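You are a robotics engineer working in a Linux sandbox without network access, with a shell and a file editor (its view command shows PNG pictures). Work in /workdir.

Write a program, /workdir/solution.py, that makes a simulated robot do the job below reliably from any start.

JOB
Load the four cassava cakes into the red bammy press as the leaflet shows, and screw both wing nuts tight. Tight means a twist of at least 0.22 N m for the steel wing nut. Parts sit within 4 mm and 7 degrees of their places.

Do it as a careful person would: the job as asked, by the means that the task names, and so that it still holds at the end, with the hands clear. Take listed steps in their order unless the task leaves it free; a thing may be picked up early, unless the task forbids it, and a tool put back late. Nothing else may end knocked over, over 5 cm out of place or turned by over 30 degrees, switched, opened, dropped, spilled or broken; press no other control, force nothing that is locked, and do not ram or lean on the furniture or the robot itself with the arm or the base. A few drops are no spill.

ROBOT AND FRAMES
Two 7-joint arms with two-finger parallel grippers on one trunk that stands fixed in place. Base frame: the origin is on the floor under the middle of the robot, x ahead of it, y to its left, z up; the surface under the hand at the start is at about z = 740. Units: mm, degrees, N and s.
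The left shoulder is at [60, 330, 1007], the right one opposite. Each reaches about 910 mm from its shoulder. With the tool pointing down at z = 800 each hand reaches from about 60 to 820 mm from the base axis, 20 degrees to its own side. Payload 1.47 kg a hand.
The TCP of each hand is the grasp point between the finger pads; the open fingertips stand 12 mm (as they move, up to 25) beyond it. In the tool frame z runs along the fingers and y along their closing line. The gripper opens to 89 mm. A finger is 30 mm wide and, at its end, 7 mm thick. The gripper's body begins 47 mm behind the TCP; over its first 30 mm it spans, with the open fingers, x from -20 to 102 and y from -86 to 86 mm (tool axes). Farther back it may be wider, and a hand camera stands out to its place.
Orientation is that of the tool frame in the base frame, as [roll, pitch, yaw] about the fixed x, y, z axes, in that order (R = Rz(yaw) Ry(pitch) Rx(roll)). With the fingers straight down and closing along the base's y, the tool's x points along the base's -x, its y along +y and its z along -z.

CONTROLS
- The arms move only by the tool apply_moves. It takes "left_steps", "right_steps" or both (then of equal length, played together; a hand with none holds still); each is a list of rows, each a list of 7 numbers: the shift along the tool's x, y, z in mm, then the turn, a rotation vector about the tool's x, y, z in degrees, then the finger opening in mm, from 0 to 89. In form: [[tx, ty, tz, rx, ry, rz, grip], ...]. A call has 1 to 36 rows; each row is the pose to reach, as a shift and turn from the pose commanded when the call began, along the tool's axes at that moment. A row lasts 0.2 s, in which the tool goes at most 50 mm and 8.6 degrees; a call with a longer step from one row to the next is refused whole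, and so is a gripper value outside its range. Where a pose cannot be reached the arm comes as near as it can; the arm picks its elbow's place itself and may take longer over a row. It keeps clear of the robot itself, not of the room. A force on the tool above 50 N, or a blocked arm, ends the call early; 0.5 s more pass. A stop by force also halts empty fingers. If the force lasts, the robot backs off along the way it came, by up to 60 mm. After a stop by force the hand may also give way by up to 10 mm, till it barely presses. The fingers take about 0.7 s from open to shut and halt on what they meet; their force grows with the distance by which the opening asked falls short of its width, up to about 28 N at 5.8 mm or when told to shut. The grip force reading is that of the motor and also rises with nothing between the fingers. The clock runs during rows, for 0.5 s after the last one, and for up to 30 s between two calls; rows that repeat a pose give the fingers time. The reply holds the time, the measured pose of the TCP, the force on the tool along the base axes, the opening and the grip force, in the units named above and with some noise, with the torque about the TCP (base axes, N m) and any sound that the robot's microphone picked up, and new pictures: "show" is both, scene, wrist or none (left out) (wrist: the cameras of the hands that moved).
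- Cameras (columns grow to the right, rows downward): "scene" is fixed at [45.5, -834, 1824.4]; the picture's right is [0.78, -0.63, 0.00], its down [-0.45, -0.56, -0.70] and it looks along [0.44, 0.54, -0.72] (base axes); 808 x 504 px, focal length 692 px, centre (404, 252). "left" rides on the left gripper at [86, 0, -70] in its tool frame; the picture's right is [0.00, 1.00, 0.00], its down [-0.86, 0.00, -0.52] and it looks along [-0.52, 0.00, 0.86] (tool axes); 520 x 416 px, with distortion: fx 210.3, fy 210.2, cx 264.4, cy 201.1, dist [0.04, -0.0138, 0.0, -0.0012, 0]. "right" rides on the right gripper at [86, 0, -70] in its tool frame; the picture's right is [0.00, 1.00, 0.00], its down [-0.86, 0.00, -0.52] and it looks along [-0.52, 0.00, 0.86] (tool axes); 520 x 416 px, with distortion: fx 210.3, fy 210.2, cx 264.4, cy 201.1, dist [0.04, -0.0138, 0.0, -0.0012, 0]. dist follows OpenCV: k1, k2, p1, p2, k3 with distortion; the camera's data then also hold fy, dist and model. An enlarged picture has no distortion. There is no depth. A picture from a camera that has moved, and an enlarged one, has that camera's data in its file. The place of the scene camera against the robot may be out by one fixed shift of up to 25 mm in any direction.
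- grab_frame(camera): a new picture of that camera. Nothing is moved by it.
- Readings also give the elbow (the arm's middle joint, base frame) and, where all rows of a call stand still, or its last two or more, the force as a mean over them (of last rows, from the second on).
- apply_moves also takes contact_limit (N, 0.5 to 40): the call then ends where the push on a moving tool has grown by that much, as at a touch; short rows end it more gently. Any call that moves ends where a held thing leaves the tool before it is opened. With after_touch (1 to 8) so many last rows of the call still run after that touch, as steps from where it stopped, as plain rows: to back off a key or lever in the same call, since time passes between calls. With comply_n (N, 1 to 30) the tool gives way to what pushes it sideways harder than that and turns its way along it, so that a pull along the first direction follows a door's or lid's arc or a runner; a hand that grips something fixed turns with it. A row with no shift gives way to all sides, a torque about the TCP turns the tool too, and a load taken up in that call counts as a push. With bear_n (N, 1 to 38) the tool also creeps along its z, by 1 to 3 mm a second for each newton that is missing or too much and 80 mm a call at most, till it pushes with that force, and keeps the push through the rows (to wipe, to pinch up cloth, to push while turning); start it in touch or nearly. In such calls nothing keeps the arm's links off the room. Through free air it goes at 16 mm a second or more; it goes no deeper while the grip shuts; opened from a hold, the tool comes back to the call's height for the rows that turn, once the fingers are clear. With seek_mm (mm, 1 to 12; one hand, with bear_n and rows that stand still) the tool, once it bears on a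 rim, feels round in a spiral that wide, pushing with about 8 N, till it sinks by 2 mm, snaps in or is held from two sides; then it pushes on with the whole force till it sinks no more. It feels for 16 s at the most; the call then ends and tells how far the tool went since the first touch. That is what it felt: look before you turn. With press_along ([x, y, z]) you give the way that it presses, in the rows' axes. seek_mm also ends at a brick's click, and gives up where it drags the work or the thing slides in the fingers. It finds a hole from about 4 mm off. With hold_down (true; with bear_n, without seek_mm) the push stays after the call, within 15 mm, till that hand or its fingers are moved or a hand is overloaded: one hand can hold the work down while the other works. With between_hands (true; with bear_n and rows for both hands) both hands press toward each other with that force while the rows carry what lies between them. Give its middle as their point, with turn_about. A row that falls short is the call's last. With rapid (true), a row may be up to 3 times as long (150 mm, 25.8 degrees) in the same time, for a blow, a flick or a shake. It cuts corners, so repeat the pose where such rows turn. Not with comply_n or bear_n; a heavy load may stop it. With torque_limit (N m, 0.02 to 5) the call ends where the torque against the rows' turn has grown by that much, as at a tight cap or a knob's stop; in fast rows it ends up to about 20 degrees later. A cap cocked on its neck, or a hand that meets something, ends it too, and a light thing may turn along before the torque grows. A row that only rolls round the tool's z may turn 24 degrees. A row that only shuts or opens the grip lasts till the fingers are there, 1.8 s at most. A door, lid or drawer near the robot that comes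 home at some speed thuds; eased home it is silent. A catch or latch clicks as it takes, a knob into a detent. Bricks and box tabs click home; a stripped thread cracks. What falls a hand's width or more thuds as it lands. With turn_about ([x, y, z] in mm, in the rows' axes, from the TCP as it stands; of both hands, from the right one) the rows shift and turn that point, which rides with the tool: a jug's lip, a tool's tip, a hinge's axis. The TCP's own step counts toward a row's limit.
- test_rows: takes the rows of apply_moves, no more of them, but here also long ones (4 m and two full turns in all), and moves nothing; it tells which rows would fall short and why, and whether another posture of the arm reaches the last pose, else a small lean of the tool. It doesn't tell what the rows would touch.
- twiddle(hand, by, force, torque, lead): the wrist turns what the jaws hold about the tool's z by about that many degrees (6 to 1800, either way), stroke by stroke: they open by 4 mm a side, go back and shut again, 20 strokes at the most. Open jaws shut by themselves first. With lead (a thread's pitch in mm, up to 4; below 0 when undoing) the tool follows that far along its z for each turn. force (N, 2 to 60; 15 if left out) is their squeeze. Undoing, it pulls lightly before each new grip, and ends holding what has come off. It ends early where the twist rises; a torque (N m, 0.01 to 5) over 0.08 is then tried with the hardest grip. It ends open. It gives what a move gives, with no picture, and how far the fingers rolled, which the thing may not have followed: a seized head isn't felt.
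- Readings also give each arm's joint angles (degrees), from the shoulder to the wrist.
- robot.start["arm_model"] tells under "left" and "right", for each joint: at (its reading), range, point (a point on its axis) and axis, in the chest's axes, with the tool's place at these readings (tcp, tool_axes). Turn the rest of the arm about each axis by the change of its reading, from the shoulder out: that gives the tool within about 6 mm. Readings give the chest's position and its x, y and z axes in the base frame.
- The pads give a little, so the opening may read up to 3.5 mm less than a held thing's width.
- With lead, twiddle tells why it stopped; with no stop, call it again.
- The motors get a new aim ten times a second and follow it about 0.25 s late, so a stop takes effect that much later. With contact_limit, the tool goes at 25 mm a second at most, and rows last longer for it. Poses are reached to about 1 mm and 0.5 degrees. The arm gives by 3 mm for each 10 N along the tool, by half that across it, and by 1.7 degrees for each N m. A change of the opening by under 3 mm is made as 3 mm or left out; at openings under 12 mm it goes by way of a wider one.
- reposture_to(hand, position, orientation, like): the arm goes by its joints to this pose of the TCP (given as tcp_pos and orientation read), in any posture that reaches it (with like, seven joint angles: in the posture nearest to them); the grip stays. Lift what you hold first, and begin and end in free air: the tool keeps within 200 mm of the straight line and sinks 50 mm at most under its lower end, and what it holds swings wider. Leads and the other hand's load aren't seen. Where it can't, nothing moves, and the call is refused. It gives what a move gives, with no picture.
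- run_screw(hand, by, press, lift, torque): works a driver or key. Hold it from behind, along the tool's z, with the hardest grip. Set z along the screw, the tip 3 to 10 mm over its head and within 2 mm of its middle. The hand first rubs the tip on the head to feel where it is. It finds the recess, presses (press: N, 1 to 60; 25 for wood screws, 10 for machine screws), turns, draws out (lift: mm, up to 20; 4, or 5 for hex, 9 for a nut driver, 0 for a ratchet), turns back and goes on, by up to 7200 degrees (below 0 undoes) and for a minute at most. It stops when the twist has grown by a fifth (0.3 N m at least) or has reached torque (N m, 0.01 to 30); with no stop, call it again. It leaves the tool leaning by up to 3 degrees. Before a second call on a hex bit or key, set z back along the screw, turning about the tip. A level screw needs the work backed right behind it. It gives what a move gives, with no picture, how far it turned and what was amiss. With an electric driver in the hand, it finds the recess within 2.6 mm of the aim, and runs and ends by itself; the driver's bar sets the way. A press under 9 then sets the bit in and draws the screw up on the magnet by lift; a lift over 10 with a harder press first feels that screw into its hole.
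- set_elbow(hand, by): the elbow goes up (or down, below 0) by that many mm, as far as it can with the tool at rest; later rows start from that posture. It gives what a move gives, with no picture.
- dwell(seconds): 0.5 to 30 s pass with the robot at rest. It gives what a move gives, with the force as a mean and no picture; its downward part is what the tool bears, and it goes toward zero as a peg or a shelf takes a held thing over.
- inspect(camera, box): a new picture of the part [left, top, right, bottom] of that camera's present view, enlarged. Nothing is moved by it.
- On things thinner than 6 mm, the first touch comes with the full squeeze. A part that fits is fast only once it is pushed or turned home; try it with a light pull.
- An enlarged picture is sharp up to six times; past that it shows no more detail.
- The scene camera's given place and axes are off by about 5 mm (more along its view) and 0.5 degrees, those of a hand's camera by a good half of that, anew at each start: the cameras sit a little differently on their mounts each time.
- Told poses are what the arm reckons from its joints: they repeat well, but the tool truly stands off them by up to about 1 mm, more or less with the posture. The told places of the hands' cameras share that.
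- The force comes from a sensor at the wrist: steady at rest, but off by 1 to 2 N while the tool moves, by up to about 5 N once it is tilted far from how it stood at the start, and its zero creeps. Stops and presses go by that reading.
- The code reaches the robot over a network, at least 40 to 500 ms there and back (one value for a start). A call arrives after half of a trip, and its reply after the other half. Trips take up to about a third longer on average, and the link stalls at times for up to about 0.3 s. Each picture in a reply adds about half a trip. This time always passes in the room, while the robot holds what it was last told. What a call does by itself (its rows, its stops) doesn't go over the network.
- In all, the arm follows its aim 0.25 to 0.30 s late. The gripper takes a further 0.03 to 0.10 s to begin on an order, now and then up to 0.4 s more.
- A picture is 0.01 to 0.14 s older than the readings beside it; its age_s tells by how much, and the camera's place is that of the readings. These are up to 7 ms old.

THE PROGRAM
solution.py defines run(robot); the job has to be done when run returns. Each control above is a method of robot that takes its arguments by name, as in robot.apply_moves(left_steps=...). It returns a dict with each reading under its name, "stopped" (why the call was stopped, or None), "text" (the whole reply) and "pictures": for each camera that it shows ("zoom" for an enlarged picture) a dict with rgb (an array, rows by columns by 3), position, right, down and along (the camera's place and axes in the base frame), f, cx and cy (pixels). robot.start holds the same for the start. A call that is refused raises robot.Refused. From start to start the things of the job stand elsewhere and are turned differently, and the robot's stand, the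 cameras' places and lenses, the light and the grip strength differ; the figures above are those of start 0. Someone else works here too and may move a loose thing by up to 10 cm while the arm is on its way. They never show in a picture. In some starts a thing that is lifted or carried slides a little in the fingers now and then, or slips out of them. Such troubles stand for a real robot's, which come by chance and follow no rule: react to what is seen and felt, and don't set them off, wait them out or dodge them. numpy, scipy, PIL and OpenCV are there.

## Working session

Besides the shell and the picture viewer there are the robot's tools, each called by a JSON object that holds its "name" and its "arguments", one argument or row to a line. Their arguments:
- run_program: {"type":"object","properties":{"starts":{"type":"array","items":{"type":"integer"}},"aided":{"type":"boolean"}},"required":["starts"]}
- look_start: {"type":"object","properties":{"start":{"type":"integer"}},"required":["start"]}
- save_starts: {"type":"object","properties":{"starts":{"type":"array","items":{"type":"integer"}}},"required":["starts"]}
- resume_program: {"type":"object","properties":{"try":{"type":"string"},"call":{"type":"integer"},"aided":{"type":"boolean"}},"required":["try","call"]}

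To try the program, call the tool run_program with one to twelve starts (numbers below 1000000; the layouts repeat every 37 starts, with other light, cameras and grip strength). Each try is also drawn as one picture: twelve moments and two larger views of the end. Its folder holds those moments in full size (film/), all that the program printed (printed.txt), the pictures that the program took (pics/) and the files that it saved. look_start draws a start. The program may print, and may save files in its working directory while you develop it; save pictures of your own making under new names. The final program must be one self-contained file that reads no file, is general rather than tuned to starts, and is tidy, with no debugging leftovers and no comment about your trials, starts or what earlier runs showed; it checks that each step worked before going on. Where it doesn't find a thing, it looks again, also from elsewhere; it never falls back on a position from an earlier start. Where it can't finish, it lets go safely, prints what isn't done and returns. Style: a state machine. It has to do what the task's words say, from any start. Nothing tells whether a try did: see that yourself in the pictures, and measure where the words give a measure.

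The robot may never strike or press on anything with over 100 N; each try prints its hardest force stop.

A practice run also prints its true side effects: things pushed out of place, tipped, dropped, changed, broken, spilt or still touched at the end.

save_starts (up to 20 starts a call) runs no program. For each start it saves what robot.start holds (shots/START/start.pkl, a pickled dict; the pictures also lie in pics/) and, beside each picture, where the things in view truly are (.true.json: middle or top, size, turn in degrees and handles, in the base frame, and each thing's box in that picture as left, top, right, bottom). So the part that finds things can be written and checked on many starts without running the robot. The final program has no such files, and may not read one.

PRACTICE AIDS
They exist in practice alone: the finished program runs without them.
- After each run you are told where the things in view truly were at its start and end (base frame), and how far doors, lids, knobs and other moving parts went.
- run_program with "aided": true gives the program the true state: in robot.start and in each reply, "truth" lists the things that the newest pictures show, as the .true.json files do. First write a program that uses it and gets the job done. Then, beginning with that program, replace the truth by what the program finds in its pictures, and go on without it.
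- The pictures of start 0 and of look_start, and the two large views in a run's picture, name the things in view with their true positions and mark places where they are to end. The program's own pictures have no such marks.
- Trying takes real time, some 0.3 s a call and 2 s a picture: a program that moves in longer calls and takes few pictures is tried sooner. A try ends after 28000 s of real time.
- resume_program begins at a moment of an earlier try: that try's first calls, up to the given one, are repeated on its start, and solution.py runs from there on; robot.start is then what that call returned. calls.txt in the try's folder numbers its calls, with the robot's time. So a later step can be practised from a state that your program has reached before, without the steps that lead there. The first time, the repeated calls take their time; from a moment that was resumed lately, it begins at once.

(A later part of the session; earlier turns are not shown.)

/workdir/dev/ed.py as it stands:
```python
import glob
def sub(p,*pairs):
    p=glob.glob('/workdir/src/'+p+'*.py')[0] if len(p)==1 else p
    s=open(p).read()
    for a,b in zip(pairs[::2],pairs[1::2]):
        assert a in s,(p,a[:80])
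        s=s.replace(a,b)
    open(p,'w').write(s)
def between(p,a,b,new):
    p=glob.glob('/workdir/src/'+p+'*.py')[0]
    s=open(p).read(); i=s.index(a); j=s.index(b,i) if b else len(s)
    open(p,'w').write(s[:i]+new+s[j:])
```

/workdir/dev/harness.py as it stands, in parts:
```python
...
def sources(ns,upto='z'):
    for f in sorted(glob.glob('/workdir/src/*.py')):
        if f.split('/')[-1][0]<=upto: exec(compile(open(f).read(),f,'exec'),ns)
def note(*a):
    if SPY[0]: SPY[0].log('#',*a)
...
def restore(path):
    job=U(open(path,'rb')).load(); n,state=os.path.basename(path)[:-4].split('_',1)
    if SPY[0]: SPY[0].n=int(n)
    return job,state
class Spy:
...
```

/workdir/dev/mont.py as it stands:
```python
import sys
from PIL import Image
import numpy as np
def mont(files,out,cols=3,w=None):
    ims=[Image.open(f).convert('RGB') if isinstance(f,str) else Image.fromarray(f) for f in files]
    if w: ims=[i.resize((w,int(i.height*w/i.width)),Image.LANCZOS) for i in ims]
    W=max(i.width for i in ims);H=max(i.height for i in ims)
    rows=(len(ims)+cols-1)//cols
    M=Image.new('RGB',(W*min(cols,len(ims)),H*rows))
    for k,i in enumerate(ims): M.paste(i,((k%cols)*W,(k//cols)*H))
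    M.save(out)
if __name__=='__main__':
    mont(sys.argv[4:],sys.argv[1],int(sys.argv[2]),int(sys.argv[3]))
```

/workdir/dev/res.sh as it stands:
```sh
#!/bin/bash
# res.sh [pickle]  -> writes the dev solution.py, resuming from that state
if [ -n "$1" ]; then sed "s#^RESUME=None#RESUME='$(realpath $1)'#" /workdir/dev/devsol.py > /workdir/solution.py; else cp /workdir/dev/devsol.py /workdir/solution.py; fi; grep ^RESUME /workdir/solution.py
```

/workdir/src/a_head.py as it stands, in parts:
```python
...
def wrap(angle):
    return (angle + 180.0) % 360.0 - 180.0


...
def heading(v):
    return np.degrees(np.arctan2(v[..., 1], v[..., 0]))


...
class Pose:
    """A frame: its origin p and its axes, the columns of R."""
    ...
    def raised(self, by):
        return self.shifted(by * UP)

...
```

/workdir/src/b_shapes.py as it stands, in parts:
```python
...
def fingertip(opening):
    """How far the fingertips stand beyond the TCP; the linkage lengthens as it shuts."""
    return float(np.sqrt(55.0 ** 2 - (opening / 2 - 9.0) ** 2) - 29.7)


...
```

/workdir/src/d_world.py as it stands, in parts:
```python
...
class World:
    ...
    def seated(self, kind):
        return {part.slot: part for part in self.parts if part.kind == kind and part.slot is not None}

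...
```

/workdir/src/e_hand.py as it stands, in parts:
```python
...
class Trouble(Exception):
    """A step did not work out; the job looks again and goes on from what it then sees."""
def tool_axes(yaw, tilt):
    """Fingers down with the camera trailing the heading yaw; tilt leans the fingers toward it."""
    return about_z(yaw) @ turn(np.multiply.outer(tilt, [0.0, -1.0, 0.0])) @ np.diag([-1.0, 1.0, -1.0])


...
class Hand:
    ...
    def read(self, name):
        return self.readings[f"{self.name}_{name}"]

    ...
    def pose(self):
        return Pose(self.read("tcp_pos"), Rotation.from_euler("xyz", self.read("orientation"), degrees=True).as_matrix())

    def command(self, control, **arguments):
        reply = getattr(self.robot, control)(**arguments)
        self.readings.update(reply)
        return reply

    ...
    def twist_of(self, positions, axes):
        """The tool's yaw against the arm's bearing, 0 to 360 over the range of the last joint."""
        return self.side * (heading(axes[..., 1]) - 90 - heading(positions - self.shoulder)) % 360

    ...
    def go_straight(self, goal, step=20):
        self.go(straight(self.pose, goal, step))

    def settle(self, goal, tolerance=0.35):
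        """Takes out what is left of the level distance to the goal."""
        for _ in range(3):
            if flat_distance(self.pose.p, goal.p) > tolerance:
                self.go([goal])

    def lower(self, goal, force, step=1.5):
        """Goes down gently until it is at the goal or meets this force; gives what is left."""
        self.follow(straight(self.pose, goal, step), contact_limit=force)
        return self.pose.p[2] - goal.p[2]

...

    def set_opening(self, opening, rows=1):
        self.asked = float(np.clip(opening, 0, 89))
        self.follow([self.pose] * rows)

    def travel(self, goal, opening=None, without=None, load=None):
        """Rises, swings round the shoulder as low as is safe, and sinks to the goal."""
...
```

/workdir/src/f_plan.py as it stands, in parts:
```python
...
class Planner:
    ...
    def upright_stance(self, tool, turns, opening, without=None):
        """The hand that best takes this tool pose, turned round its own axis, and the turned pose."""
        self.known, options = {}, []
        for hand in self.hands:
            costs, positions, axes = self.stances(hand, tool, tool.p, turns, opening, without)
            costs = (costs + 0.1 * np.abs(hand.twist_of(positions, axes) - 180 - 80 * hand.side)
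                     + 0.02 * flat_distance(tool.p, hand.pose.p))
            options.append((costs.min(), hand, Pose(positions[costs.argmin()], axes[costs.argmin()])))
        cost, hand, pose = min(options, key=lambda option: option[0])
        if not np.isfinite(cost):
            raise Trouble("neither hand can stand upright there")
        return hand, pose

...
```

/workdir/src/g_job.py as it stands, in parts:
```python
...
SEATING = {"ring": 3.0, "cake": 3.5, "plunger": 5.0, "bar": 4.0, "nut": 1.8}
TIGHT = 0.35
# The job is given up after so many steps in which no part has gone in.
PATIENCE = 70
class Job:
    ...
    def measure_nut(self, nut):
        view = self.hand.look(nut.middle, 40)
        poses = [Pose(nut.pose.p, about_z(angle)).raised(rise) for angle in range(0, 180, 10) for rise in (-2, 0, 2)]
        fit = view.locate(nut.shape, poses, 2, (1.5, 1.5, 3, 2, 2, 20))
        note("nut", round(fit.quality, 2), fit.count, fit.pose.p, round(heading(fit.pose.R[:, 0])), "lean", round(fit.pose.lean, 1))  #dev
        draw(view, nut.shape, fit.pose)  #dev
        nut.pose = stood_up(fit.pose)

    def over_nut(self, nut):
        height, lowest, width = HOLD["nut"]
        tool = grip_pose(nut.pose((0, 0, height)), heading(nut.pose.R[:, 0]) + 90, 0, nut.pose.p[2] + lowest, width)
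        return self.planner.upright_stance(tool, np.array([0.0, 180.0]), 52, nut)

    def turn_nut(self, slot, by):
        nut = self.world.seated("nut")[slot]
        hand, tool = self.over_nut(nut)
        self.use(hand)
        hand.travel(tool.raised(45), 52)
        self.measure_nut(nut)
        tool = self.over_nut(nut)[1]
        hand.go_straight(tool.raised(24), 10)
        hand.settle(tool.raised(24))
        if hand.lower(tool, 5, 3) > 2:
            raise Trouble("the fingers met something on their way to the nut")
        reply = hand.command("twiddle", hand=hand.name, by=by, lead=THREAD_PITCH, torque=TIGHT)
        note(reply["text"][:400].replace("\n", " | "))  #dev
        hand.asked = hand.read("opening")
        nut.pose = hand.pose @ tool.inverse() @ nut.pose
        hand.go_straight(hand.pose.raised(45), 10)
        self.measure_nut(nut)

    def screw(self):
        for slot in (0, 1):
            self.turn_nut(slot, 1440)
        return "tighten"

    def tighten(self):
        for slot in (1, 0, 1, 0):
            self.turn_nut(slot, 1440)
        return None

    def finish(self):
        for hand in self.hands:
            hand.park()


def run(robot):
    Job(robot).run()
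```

View /workdir/runs/016_start0/film.png

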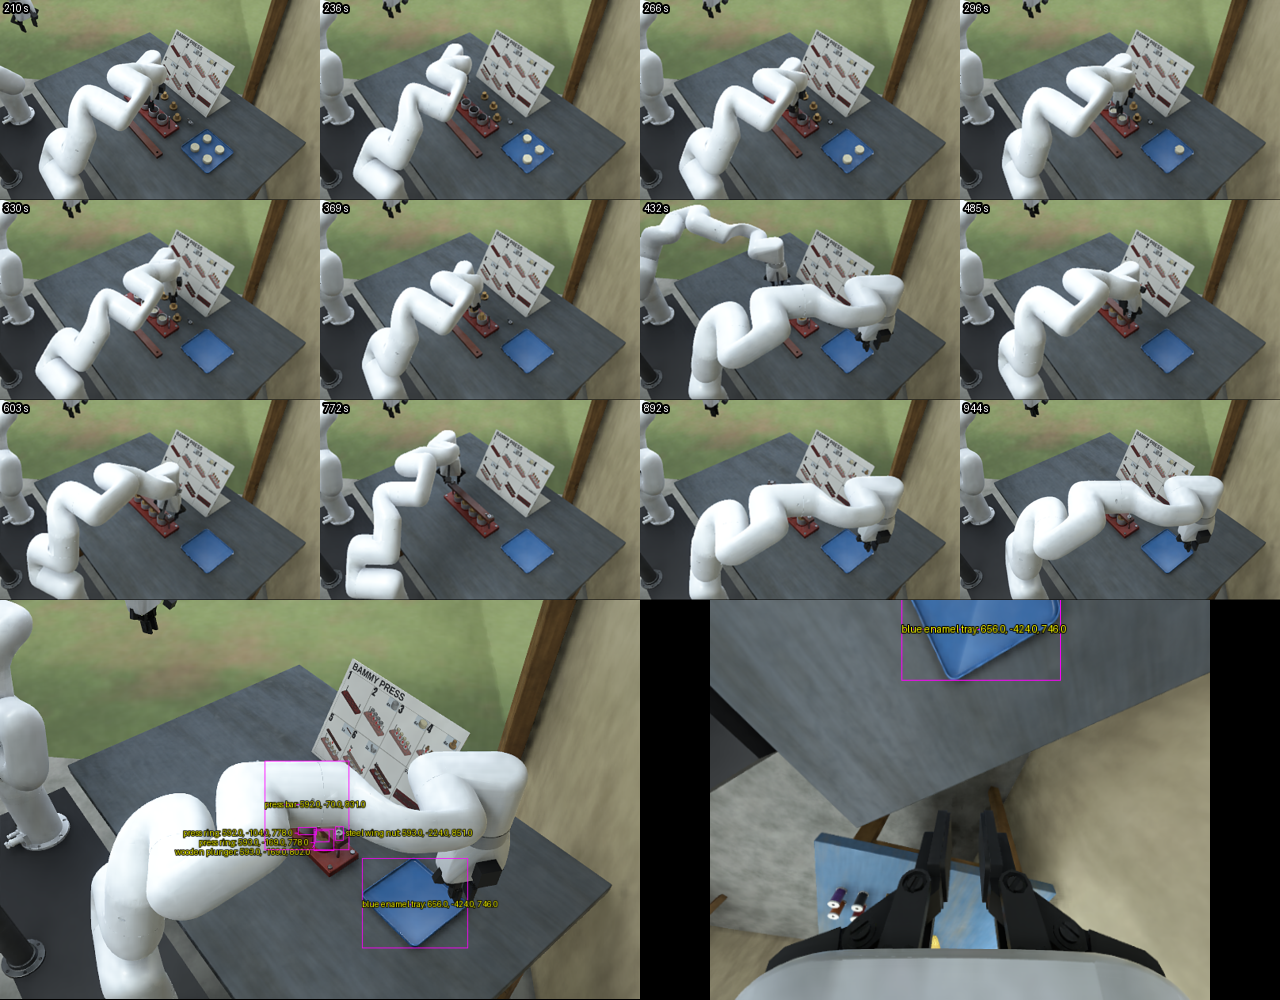

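```bash
cd /workdir; awk '{k=substr($1,2,length($1)-2)+0} k>=255' runs/016_start0/log.txt | grep -v '# clock' | cut -c1-230; cat runs/016_start0/calls.txt | tail -70 | cut -c1-250 | grep -i twid
```

```text
[255] l apply 19  t526 [559.6, 580.2, 1057.5] [-179.7, 0.0, -63.4] F [0.5, -0.4, 0.1] op 47.5 47.6 0.0 q [-11, 17, -19, 82, 5, 82, -94] 
[256] r apply 15  t530 [592.9, -223.0, 919.5] [-179.9, 0.2, 9.8] F [-0.3, -0.2, -0.2] op 52.0 51.4 0.0 q [2, 17, 11, 104, -4, 60, 4] 
[257] r inspect [197, 160, 327, 264]
[257] # nut 0.93 136 [ 592.32 -223.1   845.57] 100 lean 0.6
[258] r apply 4  t532 [592.3, -223.7, 897.8] [179.7, -0.2, 9.3] F [0.1, -0.4, 0.2] op 52.0 51.4 0.1 q [2, 18, 10, 106, -4, 56, 5] 
[259] r apply 2  t533 [591.5, -223.2, 897.9] [-179.9, 0.1, 9.8] F [-0.2, -0.3, 0.2] op 52.0 51.4 0.1 q [2, 18, 10, 106, -4, 56, 4] 
[260] r apply 2  t535 [592.8, -222.6, 897.7] [-179.9, 0.1, 9.3] F [-0.4, -0.3, -0.2] op 52.0 51.4 0.0 q [2, 18, 10, 106, -4, 57, 5] 
[261] r apply 2  t536 [592.0, -223.2, 897.9] [179.7, -0.3, 9.8] F [-0.2, -0.3, -0.2] op 52.0 51.4 0.1 q [2, 18, 10, 106, -4, 56, 4] 
[262] r apply 9 {'contact_limit': 5} t538 [592.2, -223.3, 874.0] [-179.9, 0.1, 9.3] F [-0.2, 0.0, 0.7] op 52.0 51.4 0.1 q [2, 20, 10, 108, -4, 53, 5] 
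[263] r twidd 0 {'by': 1440, 'lead': 1.25, 'torque': 0.35} t603 [592.8, -223.3, 871.0] [-179.4, 0.5, -150.9] F [-0.5, -0.1, 0.6] op  58.4 0.1 q [27, 20, -17, 108, 7, 52, 158] 
[263]     {'stopped': None, 'clock': 602.7, 'fingers rolled': 1060.0, 'strokes': 7} T [0.01, -0.08, -0.01]
[264] r apply 6  t605 [592.7, -223.3, 916.0] [-179.4, 0.5, -151.0] F [-0.4, -0.4, 0.1] op 58.4 58.4 0.0 q [27, 17, -17, 105, 5, 58, 159] 
[265] r inspect [198, 159, 328, 263]
[265] # nut 0.94 136 [ 593.67 -222.69  842.16] 120 lean 0.6
[266] r apply 24  t611 [613.4, -82.9, 917.9] [-179.8, 0.4, -1.4] F [0.3, -0.2, 0.6] op 52.0 51.4 0.0 q [18, 29, 8, 86, -4, 66, 28] 
[267] r apply 23  t616 [594.9, 70.2, 919.8] [179.7, -0.2, 147.1] F [0.0, -0.4, 0.3] op 52.0 51.4 0.1 q [19, 48, 32, 61, -24, 77, -100] 
[268] r apply 3  t618 [591.6, 82.5, 920.1] [-179.6, 0.0, 159.5] F [-0.4, -0.5, 0.1] op 52.0 51.4 0.1 q [21, 50, 34, 57, -26, 80, -111] 
[269] r inspect [198, 159, 328, 263]
[269] # nut 0.94 136 [593.15  82.64 846.76] 69 lean 0.7
[270] r apply 4  t620 [592.8, 82.8, 898.6] [179.9, 0.2, 159.5] F [-0.1, -0.5, 0.3] op 52.0 51.4 0.1 q [20, 50, 34, 60, -26, 76, -110] 
[271] r apply 2  t621 [592.9, 82.9, 899.0] [179.9, 0.2, 159.5] F [0.0, -0.6, 0.3] op 52.0 51.4 0.1 q [20, 50, 34, 60, -26, 76, -110] 
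[272] r apply 2  t622 [593.4, 83.0, 899.3] [-179.8, -0.4, 159.5] F [-0.2, -0.4, 0.0] op 52.0 51.4 0.0 q [20, 51, 34, 59, -26, 77, -111] 
[273] r apply 2  t623 [593.8, 82.1, 898.7] [179.9, 0.2, 159.5] F [-0.4, -0.3, -0.2] op 52.0 51.4 0.0 q [20, 50, 34, 60, -26, 76, -110] 
[274] r apply 8 {'contact_limit': 5} t625 [592.8, 82.5, 874.9] [179.9, 0.2, 159.5] F [-0.3, -0.3, 0.7] op 52.0 51.4 0.0 q [19, 51, 33, 63, -27, 73, -110] 
[275] r twidd 0 {'by': 1440, 'lead': 1.25, 'torque': 0.35} t691 [592.6, 82.5, 870.8] [-179.8, 0.3, -131.5] F [-0.3, -0.4, -0.3] op  58.4 0.1 q [49, 48, -18, 64, 14, 69, 162] 
[275]     {'stopped': None, 'clock': 691.1, 'fingers rolled': 1190.0, 'strokes': 7} T [0.06, -0.05, -0.02]
[276] r apply 6  t693 [592.4, 81.9, 915.8] [-179.8, 0.3, -131.5] F [-0.4, -0.5, -0.1] op 58.4 58.4 0.1 q [48, 46, -19, 60, 14, 75, 163] 
[277] r inspect [198, 160, 328, 264]
[277] # nut 0.94 136 [593.36  83.39 841.53] 139 lean 0.5
[277] == tighten real 375
[278] r apply 24  t699 [592.9, 83.8, 915.2] [-179.8, 0.0, 17.4] F [-0.2, 0.0, 0.2] op 52.0 51.4 0.1 q [34, 46, 7, 58, -5, 76, 22] 
[279] r apply 6  t701 [593.3, 83.2, 914.3] [-179.9, 0.0, 49.3] F [-0.3, -0.2, 0.1] op 52.0 51.4 0.0 q [31, 47, 12, 58, -9, 76, -8] 
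[280] r inspect [192, 155, 332, 267]
[280] # nut 0.9 136 [592.47  82.33 842.54] 139 lean 1.0
[281] r apply 3  t703 [592.7, 81.4, 894.2] [-179.9, 0.1, 49.2] F [-0.5, -0.2, 0.1] op 52.0 51.4 0.0 q [31, 47, 12, 62, -9, 73, -8] 
[282] r apply 2  t704 [592.6, 82.8, 895.8] [179.6, 0.0, 49.2] F [-0.1, -0.1, -0.2] op 52.0 51.4 0.0 q [31, 47, 12, 61, -9, 73, -7] 
[283] r apply 2  t705 [592.4, 82.6, 894.4] [-179.9, 0.0, 49.2] F [0.0, 0.1, 0.0] op 52.0 51.4 0.1 q [31, 47, 12, 61, -9, 73, -7] 
[284] r apply 8 {'contact_limit': 5} t708 [592.2, 81.8, 871.1] [-179.9, 0.0, 49.2] F [-0.1, -0.4, 0.3] op 52.0 51.4 0.1 q [31, 47, 12, 64, -9, 69, -7] 
[285] r twidd 0 {'by': 1440, 'lead': 1.25, 'torque': 0.35} t772 [592.8, 82.9, 868.4] [179.7, 0.6, -130.9] F [-0.2, -0.3, -0.2] op  58.4 0.1 q [49, 48, -18, 65, 15, 69, 161] 
[285]     {'stopped': None, 'clock': 772.2, 'fingers rolled': 1080.0, 'strokes': 7} T [0.04, -0.04, -0.02]
[286] r apply 6  t774 [592.8, 82.7, 913.5] [179.7, 0.6, -130.9] F [-0.2, -0.3, 0.2] op 58.4 58.4 0.0 q [48, 47, -19, 60, 14, 75, 162] 
[287] r inspect [197, 159, 327, 263]
[287] # nut 0.93 136 [593.21  83.43 838.32] 139 lean 0.4
[288] r apply 24  t780 [598.3, -201.0, 915.2] [179.8, 0.4, 17.7] F [0.0, -0.5, -1.0] op 52.0 51.4 0.1 q [14, 19, -1, 101, 0, 60, -4] 
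[289] r apply 3  t782 [594.1, -222.6, 916.7] [-180.0, -0.1, 30.0] F [-0.2, -0.4, -0.4] op 52.0 51.4 0.0 q [12, 17, 0, 104, 0, 59, -19] 
[290] r inspect [197, 159, 327, 263]
[290] # nut 0.92 136 [ 592.95 -223.41  842.53] 120 lean 0.8
[291] r apply 4  t784 [592.5, -223.5, 894.3] [180.0, 0.0, 30.5] F [-0.2, -0.2, -0.4] op 52.0 51.4 0.1 q [11, 18, 0, 106, 0, 56, -19] 
[292] r apply 2  t785 [593.9, -223.3, 894.4] [180.0, 0.0, 30.0] F [0.0, -0.3, -0.6] op 52.0 51.4 0.0 q [12, 18, 0, 106, 0, 56, -19] 
[293] r apply 2  t786 [592.4, -223.5, 894.6] [180.0, 0.0, 30.0] F [0.2, -0.3, -0.7] op 52.0 51.4 0.0 q [12, 18, 0, 106, 0, 56, -19] 
[294] r apply 2  t787 [592.5, -223.4, 895.5] [-180.0, 0.0, 30.5] F [-0.1, -0.2, -0.4] op 52.0 51.4 0.1 q [11, 18, 0, 106, 0, 56, -19] 
[295] r apply 9 {'contact_limit': 5} t790 [592.9, -223.3, 870.3] [-180.0, 0.1, 30.0] F [0.1, -0.5, -0.2] op 52.0 51.4 0.0 q [11, 20, 0, 108, 0, 52, -19] 
[296] r twidd 0 {'by': 1440, 'lead': 1.25, 'torque': 0.35} t844 [593.2, -223.1, 865.7] [180.0, 0.0, -139.8] F [0.4, -0.1, 1.1] op  16.8 27.8 q [43, 24, -36, 108, 18, 54, 139] the grip shut on nothing
[296]     {'stopped': 'the grip shut on nothing', 'clock': 843.9, 'fingers rolled': 710.0, 'strokes': 5} T [0.02, 0.07, -0.04]
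[297] r apply 6  t846 [592.5, -223.2, 910.0] [180.0, 0.0, -139.8] F [-0.3, -0.9, -0.8] op 16.8 16.8 0.1 q [44, 21, -37, 105, 14, 59, 141] 
[298] r inspect [191, 157, 331, 269]
[298] # nut 0.91 136 [ 593.79 -222.97  839.18] 61 lean 0.1
[299] r apply 24  t852 [593.5, -482.7, 1015.3] [-180.0, 0.1, 6.4] F [-0.1, -0.7, -0.2] op 16.8 16.8 0.0 q [5, 17, -25, 90, 7, 76, -27] 
[300] r apply 10  t855 [560.4, -579.8, 1057.7] [179.9, -0.2, 63.5] F [-0.6, -0.1, -0.5] op 16.8 16.8 0.0 q [-9, 17, -22, 81, 7, 82, -94] 
[301] r repos 0  t856 [560.1, -579.6, 1057.4] [179.9, -0.1, 63.4] F [0.8, -0.2, -0.6] op  16.8 0.0 q [-27, 16, 0, 81, 0, 82, -90] 
[302] l apply 20  t861 [592.3, 83.2, 911.8] [179.9, 0.0, 49.2] F [0.9, -0.4, 0.1] op 52.0 51.4 0.0 q [38, 26, -16, 93, 8, 62, 69] 
[303] l inspect [198, 158, 328, 262]
[303] # nut 0.88 136 [591.84  82.43 839.73] 141 lean 1.1
[304] l apply 3  t863 [591.9, 82.6, 892.0] [-179.7, 0.0, 51.0] F [0.9, -0.4, 0.1] op 52.0 51.4 0.1 q [38, 27, -16, 94, 9, 60, 70] 
[305] l apply 9 {'contact_limit': 5} t866 [592.0, 82.5, 867.7] [179.8, 0.0, 51.5] F [0.7, -0.4, 0.1] op 52.0 51.4 0.0 q [38, 29, -16, 96, 9, 56, 70] 
[306] l twidd 0 {'by': 1440, 'lead': 1.25, 'torque': 0.35} t885 [592.8, 82.4, 865.1] [-179.7, -0.1, -64.2] F [0.5, -0.8, 0.7] op  16.8 27.5 q [21, 28, 4, 96, -3, 56, -38] the grip shut on nothing
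[306]     {'stopped': 'the grip shut on nothing', 'clock': 884.6, 'fingers rolled': 85.0, 'strokes': 2} T [0.08, 0.01, -0.01]
[307] l apply 6  t886 [592.7, 82.7, 909.7] [-179.8, -0.1, -64.2] F [0.6, -0.3, 0.0] op 16.8 16.8 0.1 q [21, 25, 5, 93, -2, 62, -38] 
[308] l inspect [192, 155, 332, 267]
[308] # nut 0.9 135 [591.8   83.26 838.93] 137 lean 0.1
[309] l apply 19  t892 [560.2, 580.3, 1057.9] [-179.9, 0.2, -63.4] F [0.4, -0.5, 0.3] op 16.8 16.8 0.0 q [-18, 16, -10, 81, 3, 82, -92] 
[310] r apply 16  t896 [593.7, -223.3, 911.4] [180.0, -0.1, 151.2] F [-0.1, -0.9, -0.3] op 52.0 52.1 0.1 q [-8, 18, 22, 104, -8, 59, -135] 
[311] r inspect [192, 156, 332, 268]
[311] # nut 0.95 136 [ 593.64 -223.41  839.9 ] 62 lean 0.8
[312] r apply 3  t898 [593.5, -223.0, 892.3] [-179.9, 0.3, 152.2] F [0.0, -0.2, -0.1] op 52.0 52.1 0.0 q [-8, 19, 22, 106, -9, 56, -135] 
[313] r apply 2  t899 [593.6, -223.5, 892.1] [-180.0, -0.2, 152.2] F [0.1, -0.4, -0.1] op 52.0 52.1 0.0 q [-8, 20, 22, 106, -8, 56, -135] 
[314] r apply 8 {'contact_limit': 5} t901 [593.6, -224.2, 867.8] [-180.0, -0.2, 152.2] F [-0.4, -0.4, -0.2] op 52.0 52.1 0.1 q [-8, 22, 21, 107, -10, 53, -134] 
[315] r twidd 0 {'by': 1440, 'lead': 1.25, 'torque': 0.35} t934 [592.8, -223.5, 864.9] [179.8, -0.2, -111.8] F [0.6, -0.2, 0.7] op  16.8 28.0 q [30, 22, -20, 108, 9, 53, 117] the grip shut on nothing
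[315]     {'stopped': 'the grip shut on nothing', 'clock': 934.1, 'fingers rolled': 318.0, 'strokes': 4} T [0.1, -0.04, -0.03]
[316] r apply 6  t936 [592.6, -223.9, 909.4] [179.9, -0.1, -111.8] F [-0.4, -0.7, -0.6] op 16.8 16.8 0.0 q [30, 18, -21, 105, 8, 59, 118] 
[317] r inspect [197, 160, 327, 264]
[317] # nut 0.9 136 [ 593.47 -222.51  838.8 ] 46 lean 0.1
[318] r apply 24  t942 [580.1, -528.8, 1034.6] [-179.8, 0.1, 37.6] F [0.2, -0.4, -0.4] op 16.8 16.8 0.0 q [-9, 16, -15, 86, 4, 79, -61] 
[319] r apply 5  t944 [560.0, -580.5, 1057.9] [179.7, -0.1, 63.3] F [-0.1, -0.2, -0.3] op 16.8 16.8 0.0 q [-15, 17, -14, 82, 4, 82, -92] 
263 602.7 s twiddle
275 691.1 s twiddle
285 772.2 s twiddle
296 843.9 s twiddle
306 884.6 s twiddle
315 934.1 s twiddle
```

```bash
cd /workdir; python dev/mont.py /tmp/m.png 4 400 runs/016_start0/dbg/{220,225,233,238,257,265,287,298,308,317}.jpg; tail -3 runs/016_start0/truth.txt; ls runs/016_start0
```

```text
308 [('ring', [593.0, 28.0, 778.0], 115.0, 0), ('cake', [594.0, 28.0, 771.0], -52.0, 0), ('ring', [592.0, -104.0, 778.0], -102.0, 0), ('cake', [594.0, -168.0, 771.0], -65.0, 0), ('plunger', [592.0, -38.0, 802.0], -78.0, 0), ('ring', [593.0, -169.0, 778.0], 40.0, 0), ('cake', [593.0, -104.0, 771.0], -61.0, 0), ('plunger', [593.0, -169.0, 802.0], -114.0, 0), ('ring', [592.0, -38.0, 778.0], -74.0, 0), ('cake', [593.0, -38.0, 771.0], -45.0, 0), ('plunger', [592.0, -103.0, 802.0], -69.0, 0), ('bar', [592.0, -70.0, 831.0], -90.0, 0), ('nut', [593.0, 82.0, 851.0], 137.0, 0), ('nut', [593.0, -224.0, 852.0], -118.0, 0), ('leaflet', [892.0, -71.0, 873.0], -90.0, 0), ('tray', [656.0, -424.0, 746.0], -90.0, 0)]
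311 [('ring', [593.0, 28.0, 778.0], 115.0, 0), ('cake', [594.0, 28.0, 771.0], -52.0, 0), ('ring', [592.0, -104.0, 778.0], -102.0, 0), ('cake', [594.0, -168.0, 771.0], -65.0, 0), ('plunger', [592.0, -38.0, 802.0], -78.0, 0), ('ring', [593.0, -169.0, 778.0], 40.0, 0), ('cake', [593.0, -104.0, 771.0], -61.0, 0), ('plunger', [593.0, -169.0, 802.0], -114.0, 0), ('ring', [592.0, -38.0, 778.0], -74.0, 0), ('cake', [593.0, -38.0, 771.0], -45.0, 0), ('plunger', [592.0, -103.0, 802.0], -69.0, 0), ('bar', [592.0, -70.0, 831.0], -90.0, 0), ('nut', [593.0, -224.0, 852.0], -118.0, 0), ('tray', [656.0, -424.0, 746.0], -90.0, 0), ('leaflet', [892.0, -71.0, 873.0], -90.0, 0)]
317 [('ring', [593.0, 28.0, 778.0], 115.0, 0), ('cake', [594.0, 28.0, 771.0], -52.0, 0), ('ring', [592.0, -104.0, 778.0], -102.0, 0), ('cake', [594.0, -168.0, 771.0], -65.0, 0), ('plunger', [592.0, -38.0, 802.0], -78.0, 0), ('ring', [593.0, -169.0, 778.0], 40.0, 0), ('cake', [593.0, -104.0, 771.0], -61.0, 0), ('plunger', [593.0, -169.0, 802.0], -114.0, 0), ('ring', [592.0, -38.0, 778.0], -74.0, 0), ('cake', [593.0, -39.0, 771.0], -45.0, 0), ('plunger', [592.0, -103.0, 802.0], -69.0, 0), ('bar', [592.0, -70.0, 831.0], -90.0, 0), ('nut', [593.0, -224.0, 851.0], 46.0, 0), ('tray', [656.0, -424.0, 746.0], -90.0, 0), ('leaflet', [892.0, -71.0, 873.0], -90.0, 0)]
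calls.txt
dbg
film
film.png
log.txt
pics
printed.txt
solution.py
st
truth.txt
```

View /tmp/m.png

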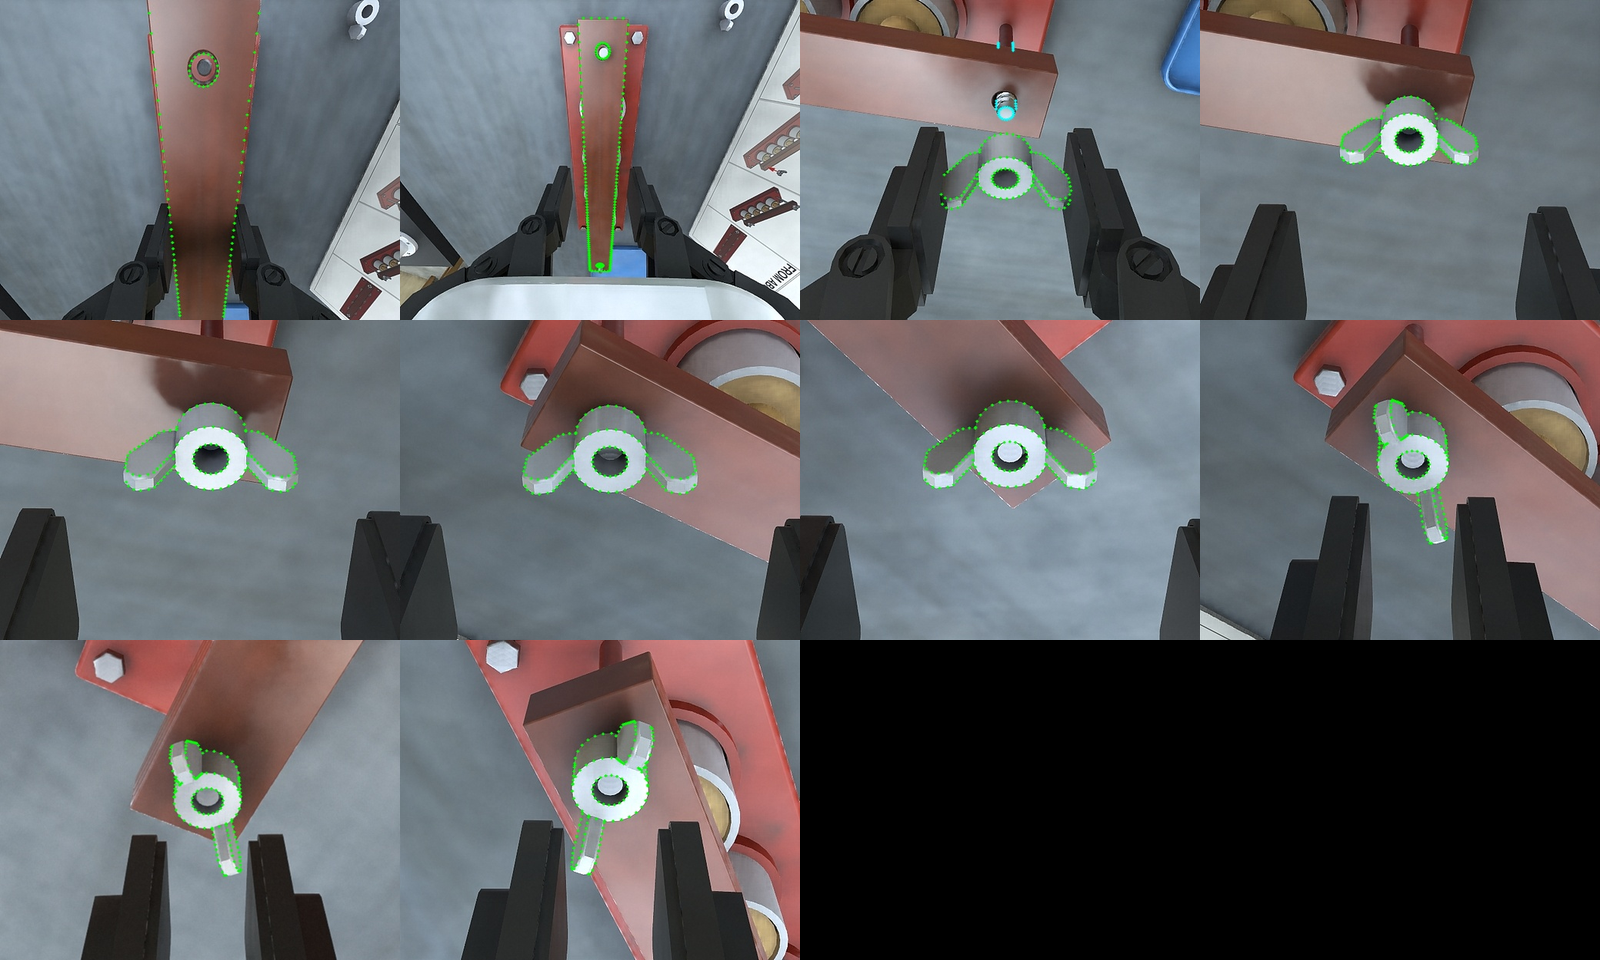

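```bash
cd /workdir
cat > solution.py <<'E'
import sys; sys.path.insert(0,'/workdir/dev')
import harness
from harness import *
sources(globals()); harness.NS=globals()
def run(robot):
    robot=Spy(robot)
    job,state=restore('/workdir/runs/016_start0/st/277_tighten.pkl')
    for slot in (1,0):
        nut=job.world.seated('nut')[slot]
        hand=job.hands[1] if slot==1 else job.hands[0]
        job.use(hand)
        def stance():
            best=None
            for a in (0,180):
                R=tool_axes(heading(nut.pose.R[:,0])+a,0.0)
                tool=Pose(nut.pose.p+(5+fingertip(18))*UP,R)
                tw=hand.twist_of(tool.p,tool.R); j7=tw-180
                if -175<j7<=5: best=tool
            return best
        tool=stance()
        hand.travel(tool.raised(45),52)
        job.measure_nut(nut); tool=stance()
        hand.go_straight(tool.raised(24),10); hand.settle(tool.raised(24))
        hand.lower(tool,5,3)
        def T(): return hand.read('torque'),hand.readings.get(hand.name+'_mean torque')
        def roll(by,step,lead,**kw):
            s=hand.pose; n=int(np.ceil(abs(by)/step))
            rows=[[0,0,lead*by*k/n/360,0,0,by*k/n,hand.asked] for k in range(1,n+1)]
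            r=hand.command('apply_moves',**{hand.name+'_steps':rows},**kw)
            note('rolled',round(wrap(heading(s.R[:,1])-heading(hand.pose.R[:,1])),1),'T',T(),[ (k,v) for k,v in r.items() if 'ound' in k])
            return r['stopped']
        for k in range(8):
            hand.set_opening(9); note('T',T())
            if k==0: note(list(hand.readings))
            st=roll(180,22.5 if slot==1 else 8,1.25,torque_limit=0.1 if slot==1 else 0.3)
            if st: break
            hand.set_opening(52); roll(-180,22.5,0)
        hand.command('dwell',seconds=1); note('rest T',T())
        if slot==1:
            for k in range(30):
                st=roll(5,5,1.25)
                if abs(hand.read('torque')[2])>1.3 or hand.read('joint angles')[6]>170: break
        hand.set_opening(52); note('T',T())
        hand.go_straight(hand.pose.raised(45),10)
        job.measure_nut(nut)
E
```

```text
(no output)
```

{"name": "resume_program", "arguments": {
  "try": "016_start0",
  "call": 277,
  "aided": true
}}

```text
start 0: the program crashed; ended at 565 s after 2 calls; force stops 0; side effects: none; picture: runs/017_start0/film.png
truly, at the start (base frame, mm): press ring middle [602.0, 244.0, 758.0], turned 135.0 degrees; cassava cake middle [616.0, -384.0, 755.0], turned -90.0 degrees; wooden plunger middle [659.0, 132.0, 760.0], turned -44.0 degrees; press ring middle [437.0, 197.0, 758.0], turned -73.0 degrees; cassava cake middle [616.0, -464.0, 755.0], turned -90.0 degrees; wooden plunger middle [722.0, -33.0, 760.0], turned -78.0 degrees; press ring middle [707.0, 251.0, 758.0], turned 71.0 degrees; cassava cake middle [696.0, -384.0, 755.0], turned -90.0 degrees; wooden plunger middle [711.0, -121.0, 760.0], turned -113.0 degrees; press ring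 middle [498.0, 281.0, 758.0], turned -44.0 degrees; cassava cake middle [696.0, -464.0, 755.0], turned -90.0 degrees; wooden plunger middle [673.0, -193.0, 760.0], turned -79.0 degrees; press bar middle [467.0, -141.0, 749.0], turned -91.0 degrees; steel wing nut middle [728.0, 122.0, 751.0], turned -105.0 degrees; steel wing nut middle [708.0, -256.0, 751.0], turned -90.0 degrees
truly, at the end (base frame, mm): press ring middle [593.0, 29.0, 778.0], turned 115.0 degrees; wooden plunger middle [593.0, 28.0, 802.0], turned -64.0 degrees; press ring middle [593.0, -103.0, 778.0], turned -103.0 degrees; wooden plunger middle [591.0, -38.0, 802.0], turned -78.0 degrees; press ring middle [593.0, -170.0, 778.0], turned 40.0 degrees; wooden plunger middle [594.0, -169.0, 802.0], turned -113.0 degrees; press ring middle [592.0, -38.0, 778.0], turned -74.0 degrees; wooden plunger middle [593.0, -103.0, 802.0], turned -65.0 degrees; press bar middle [467.0, -141.0, 749.0], turned -91.0 degrees; steel wing nut middle [728.0, 120.0, 751.0], turned -105.0 degrees; steel wing nut middle [708.0, -256.0, 751.0], turned -90.0 degrees; blue enamel tray middle [656.0, -424.0, 746.0], turned -90.0 degrees
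Traceback (most recent call last):
  File "solution.py", line 11, in run
    job.use(hand)
    ~~~~~~~^^^^^^
  File "/workdir/src/g_job.py", line 45, in use
    other.park()
    ~~~~~~~~~~^^
  File "/workdir/src/e_hand.py", line 188, in park
    self.travel(self.parking)
    ~~~~~~~~~~~^^^^^^^^^^^^^^
  File "/workdir/src/e_hand.py", line 145, in travel
    self.go(rise + way + sink)
    ~~~~~~~^^^^^^^^^^^^^^^^^^^
  File "/workdir/src/e_hand.py", line 106, in go
    stopped = self.follow([*poses, poses[-1]])
  File "/workdir/src/e_hand.py", line 99, in follow
    stopped = self.command("apply_moves", **{f"{self.name}_steps": steps}, **options)["stopped"]
              ~~~~~~~~~~~~^^^^^^^^^^^^^^^^^^^^^^^^^^^^^^^^^^^^^^^^^^^^^^^^^^^^^^^^^^^
  File "/workdir/src/e_hand.py", line 39, in command
    reply = getattr(self.robot, control)(**arguments)
  File "/workdir/dev/harness.py", line 48, in call
    try: r=fn(**kw)
           ~~^^^^^^
Refused: row 1 steps farther than a row can; nothing moved
```

```bash
cd /workdir; head -3 runs/016_start0/calls.txt; sed -n '97,103p;210,216p;276,279p' runs/016_start0/calls.txt; echo; wc -l runs/017_start0/calls.txt; sed -n '97,103p;210,216p;270,281p' runs/017_start0/calls.txt; cat runs/017_start0/log.txt | cut -c1-250; diff <(cut -d' ' -f1,2 runs/016_start0/calls.txt) <(cut -d' ' -f1,2 runs/017_start0/calls.txt) | head
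```

```text
1 5.1 s apply_moves
2 6.7 s reposture_to
3 11.0 s apply_moves
97 208.0 s apply_moves
98 209.6 s apply_moves
99 209.8 s inspect
100 213.0 s apply_moves
101 217.0 s apply_moves
102 217.2 s inspect
103 219.1 s apply_moves
210 429.6 s apply_moves
211 432.1 s apply_moves
212 432.3 s inspect
213 437.5 s apply_moves
214 442.6 s apply_moves
215 442.8 s inspect
216 444.4 s apply_moves
276 693.1 s apply_moves
277 693.3 s inspect
278 699.3 s apply_moves
279 701.2 s apply_moves

278 runs/017_start0/calls.txt
97 208.0 s apply_moves
98 209.6 s apply_moves
99 209.8 s inspect
100 213.0 s apply_moves
101 217.0 s apply_moves
102 217.2 s inspect
103 219.1 s apply_moves
210 426.4 s apply_moves
211 428.9 s apply_moves
212 429.1 s inspect
213 434.5 s apply_moves
214 439.6 s apply_moves
215 439.8 s inspect
216 441.3 s apply_moves
270 553.0 s apply_moves
271 554.1 s apply_moves
272 555.3 s apply_moves
273 556.4 s apply_moves
274 558.8 s apply_moves
275 561.3 s twiddle
276 563.3 s apply_moves
277 563.5 s inspect
278 564.8 s apply_moves
[278] r apply 24  t565 [506.1, -409.4, 952.0] [-180.0, -0.2, -140.9] F [0.2, 0.0, 0.5] op 58.4 58.1 0.0 q [-66, 104, 130, 114, -87, 132, -175] 
[278] REFUSED apply_moves row 1 steps farther than a row can; nothing moved
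155,167c155,167
< 155 326.7
< 156 326.9
< 157 328.5
< 158 329.6
< 159 332.6
< 160 334.1
< 161 337.4
< 162 337.6
< 163 339.5
```

View /workdir/runs/017_start0/film.png

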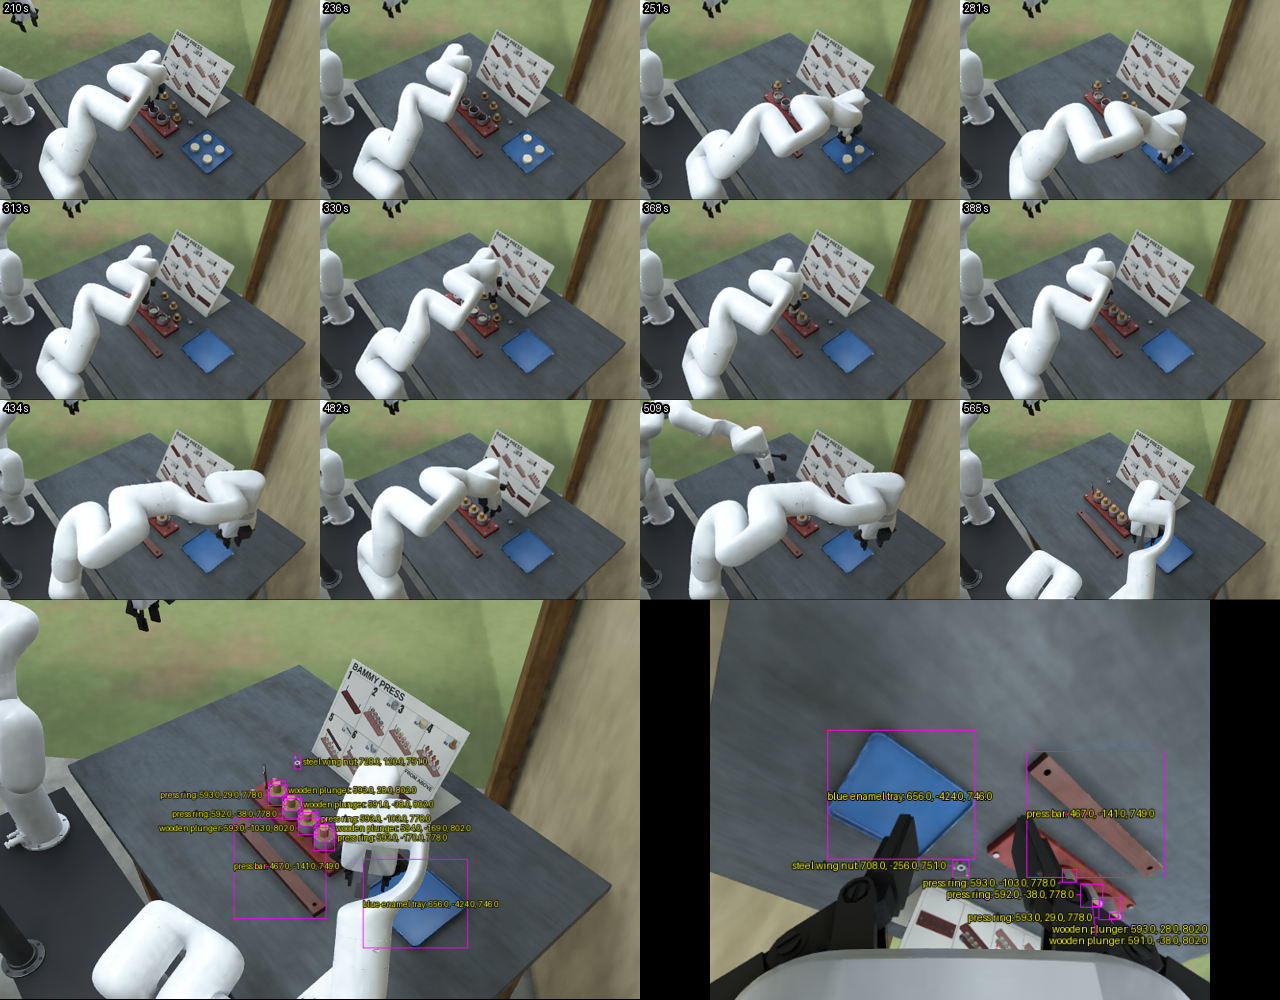

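```bash
cd /workdir/dev
cat > /tmp/e.py <<'E'
import sys; sys.path.insert(0,'/workdir/dev')
from ed import *
sub('e','''    def set_opening(self''','''    def roll(self, by, step, **options):
        """Turns the hand about its own axis, following a right-hand thread; gives how far it turned."""
        before, angles = self.twist, np.linspace(0, by, int(abs(by) / step) + 2)[1:]
        steps = [[0.0, 0.0, max(0.0, angle) / 360 * THREAD_PITCH, 0.0, 0.0, angle, self.asked] for angle in angles.tolist()]
        stopped = self.command("apply_moves", **{f"{self.name}_steps": steps}, **options)["stopped"]
        note("roll", by, round(self.side * (before - self.twist), 1), self.read("torque"), stopped)  #dev
        return self.side * (before - self.twist)

    def set_opening(self''')
between('g','    def over_nut(','    def finish(','''    def over_nut(self, nut):
        """The hand, and its pose, whose pads close on the nut's hub with the wings between them."""
        tool = Pose(nut.pose.p + (5 + fingertip(HUB)) * UP, tool_axes(heading(nut.pose.R[:, 0]), 0.0))
        return self.planner.upright_stance(tool, np.array([0.0, 180.0]), NUT_OPENING, nut)

    def turn_nut(self, slot, torque):
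        """Turns a nut stroke by stroke until it takes this twist; gives the twist that it took."""
        nut = self.world.seated("nut")[slot]
        hand, tool = self.over_nut(nut)
        self.use(hand)
        hand.travel(tool.raised(45), NUT_OPENING)
        self.measure_nut(nut)
        tool = self.over_nut(nut)[1]
        hand.go_straight(tool.raised(24), 10)
        hand.settle(tool.raised(24), 0.7)
        if hand.lower(tool, 5, 3) > 2:
            raise Trouble("the fingers met something on their way to the nut")
        total = 0.0
        for _ in range(15):
            hand.set_opening(HUB - 9)
            note("shut", hand.read("torque"))  #dev
            stroke = 100 + hand.side * (hand.twist - 180)
            turned = hand.roll(stroke, 22.5 if torque < 0.2 else 4, torque_limit=torque)
            total += turned
            if turned < stroke - 4:
                break
            hand.set_opening(NUT_OPENING)
            hand.roll(-180, 22.5)
            hand.settle(Pose(tool.raised(-THREAD_PITCH * total / 360).p, tool_axes(heading(hand.pose.R[:, 1]) - 90, 0.0)), 0.9)
        hand.command("dwell", seconds=0.5)
        held = hand.read("torque")[2]
        EXPERIMENT(self, hand, slot, torque)  #dev
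        hand.set_opening(NUT_OPENING)
        twist = held - hand.read("torque")[2]
        note("twist", twist, "total", total)  #dev
        hand.go_straight(hand.pose.raised(45), 10)
        self.measure_nut(nut)
        return twist

    def screw(self):
        for slot in (0, 1):
            self.turn_nut(slot, 0.1)
        return "tighten"

    def tighten(self):
        for slot in (1, 0, 1, 0):
            self.turn_nut(slot, TIGHT)
        return None

''')
sub('g','TIGHT = 0.35\n','HUB, NUT_OPENING = 18.0, 52.0\nTIGHT = 0.35\n')
sub('f','- 180 - 80 * hand.side)','- 180 - 30 * hand.side)')
E
python /tmp/e.py; ./res.sh ../runs/013_start0/st/099_choose.pkl; cat >> ../solution.py <<'E'
N=[0]
def EXPERIMENT(job,hand,slot,torque):
    N[0]+=1
    if N[0]==6:
        for k in range(30):
            r=hand.roll(5,6)
            note([(k,v) for k,v in hand.readings.items() if 'ound' in k])
            if abs(hand.read('torque')[2])>1.4 or abs(hand.read('joint angles')[6])>168: break
E
```

```text
RESUME='/workdir/runs/013_start0/st/099_choose.pkl'
```

{"name": "resume_program", "arguments": {
  "try": "013_start0",
  "call": 99,
  "aided": true
}}

```text
start 0: the program ran to its end; ended at 1289 s after 585 calls; force stops 0; side effects: none; picture: runs/018_start0/film.png
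truly, at the start (base frame, mm): press ring middle [602.0, 244.0, 758.0], turned 135.0 degrees; cassava cake middle [616.0, -384.0, 755.0], turned -90.0 degrees; wooden plunger middle [659.0, 132.0, 760.0], turned -44.0 degrees; press ring middle [437.0, 197.0, 758.0], turned -73.0 degrees; cassava cake middle [616.0, -464.0, 755.0], turned -90.0 degrees; wooden plunger middle [722.0, -33.0, 760.0], turned -78.0 degrees; press ring middle [707.0, 251.0, 758.0], turned 71.0 degrees; cassava cake middle [696.0, -384.0, 755.0], turned -90.0 degrees; wooden plunger middle [711.0, -121.0, 760.0], turned -113.0 degrees; press ring middle [498.0, 281.0, 758.0], turned -44.0 degrees; cassava cake middle [696.0, -464.0, 755.0], turned -90.0 degrees; wooden plunger middle [673.0, -193.0, 760.0], turned -79.0 degrees; press bar middle [467.0, -141.0, 749.0], turned -91.0 degrees; steel wing nut middle [728.0, 122.0, 751.0], turned -105.0 degrees; steel wing nut middle [708.0, -256.0, 751.0], turned -90.0 degrees
truly, at the end (base frame, mm): press ring middle [592.0, -103.0, 778.0], turned -108.0 degrees; press ring middle [593.0, -169.0, 778.0], turned 41.0 degrees; wooden plunger middle [592.0, -168.0, 802.0], turned -113.0 degrees; wooden plunger middle [591.0, -103.0, 802.0], turned -75.0 degrees; press bar middle [592.0, -70.0, 831.0], turned -90.0 degrees; steel wing nut middle [593.0, 82.0, 851.0], turned 16.0 degrees; steel wing nut middle [593.0, -224.0, 852.0], turned -47.0 degrees; blue enamel tray middle [656.0, -424.0, 746.0], turned -90.0 degrees
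Step 'tighten' did not work out: the rows must be a list of 1 to 36 entries
Step 'tighten' did not work out: the rows must be a list of 1 to 36 entries
Step 'tighten' did not work out: the rows must be a list of 1 to 36 entries
Step 'tighten' did not work out: the rows must be a list of 1 to 36 entries
Step 'tighten' did not work out: the rows must be a list of 1 to 36 entries
Step 'tighten' did not work out: the rows must be a list of 1 to 36 entries
real 1011 995 calls 678
```

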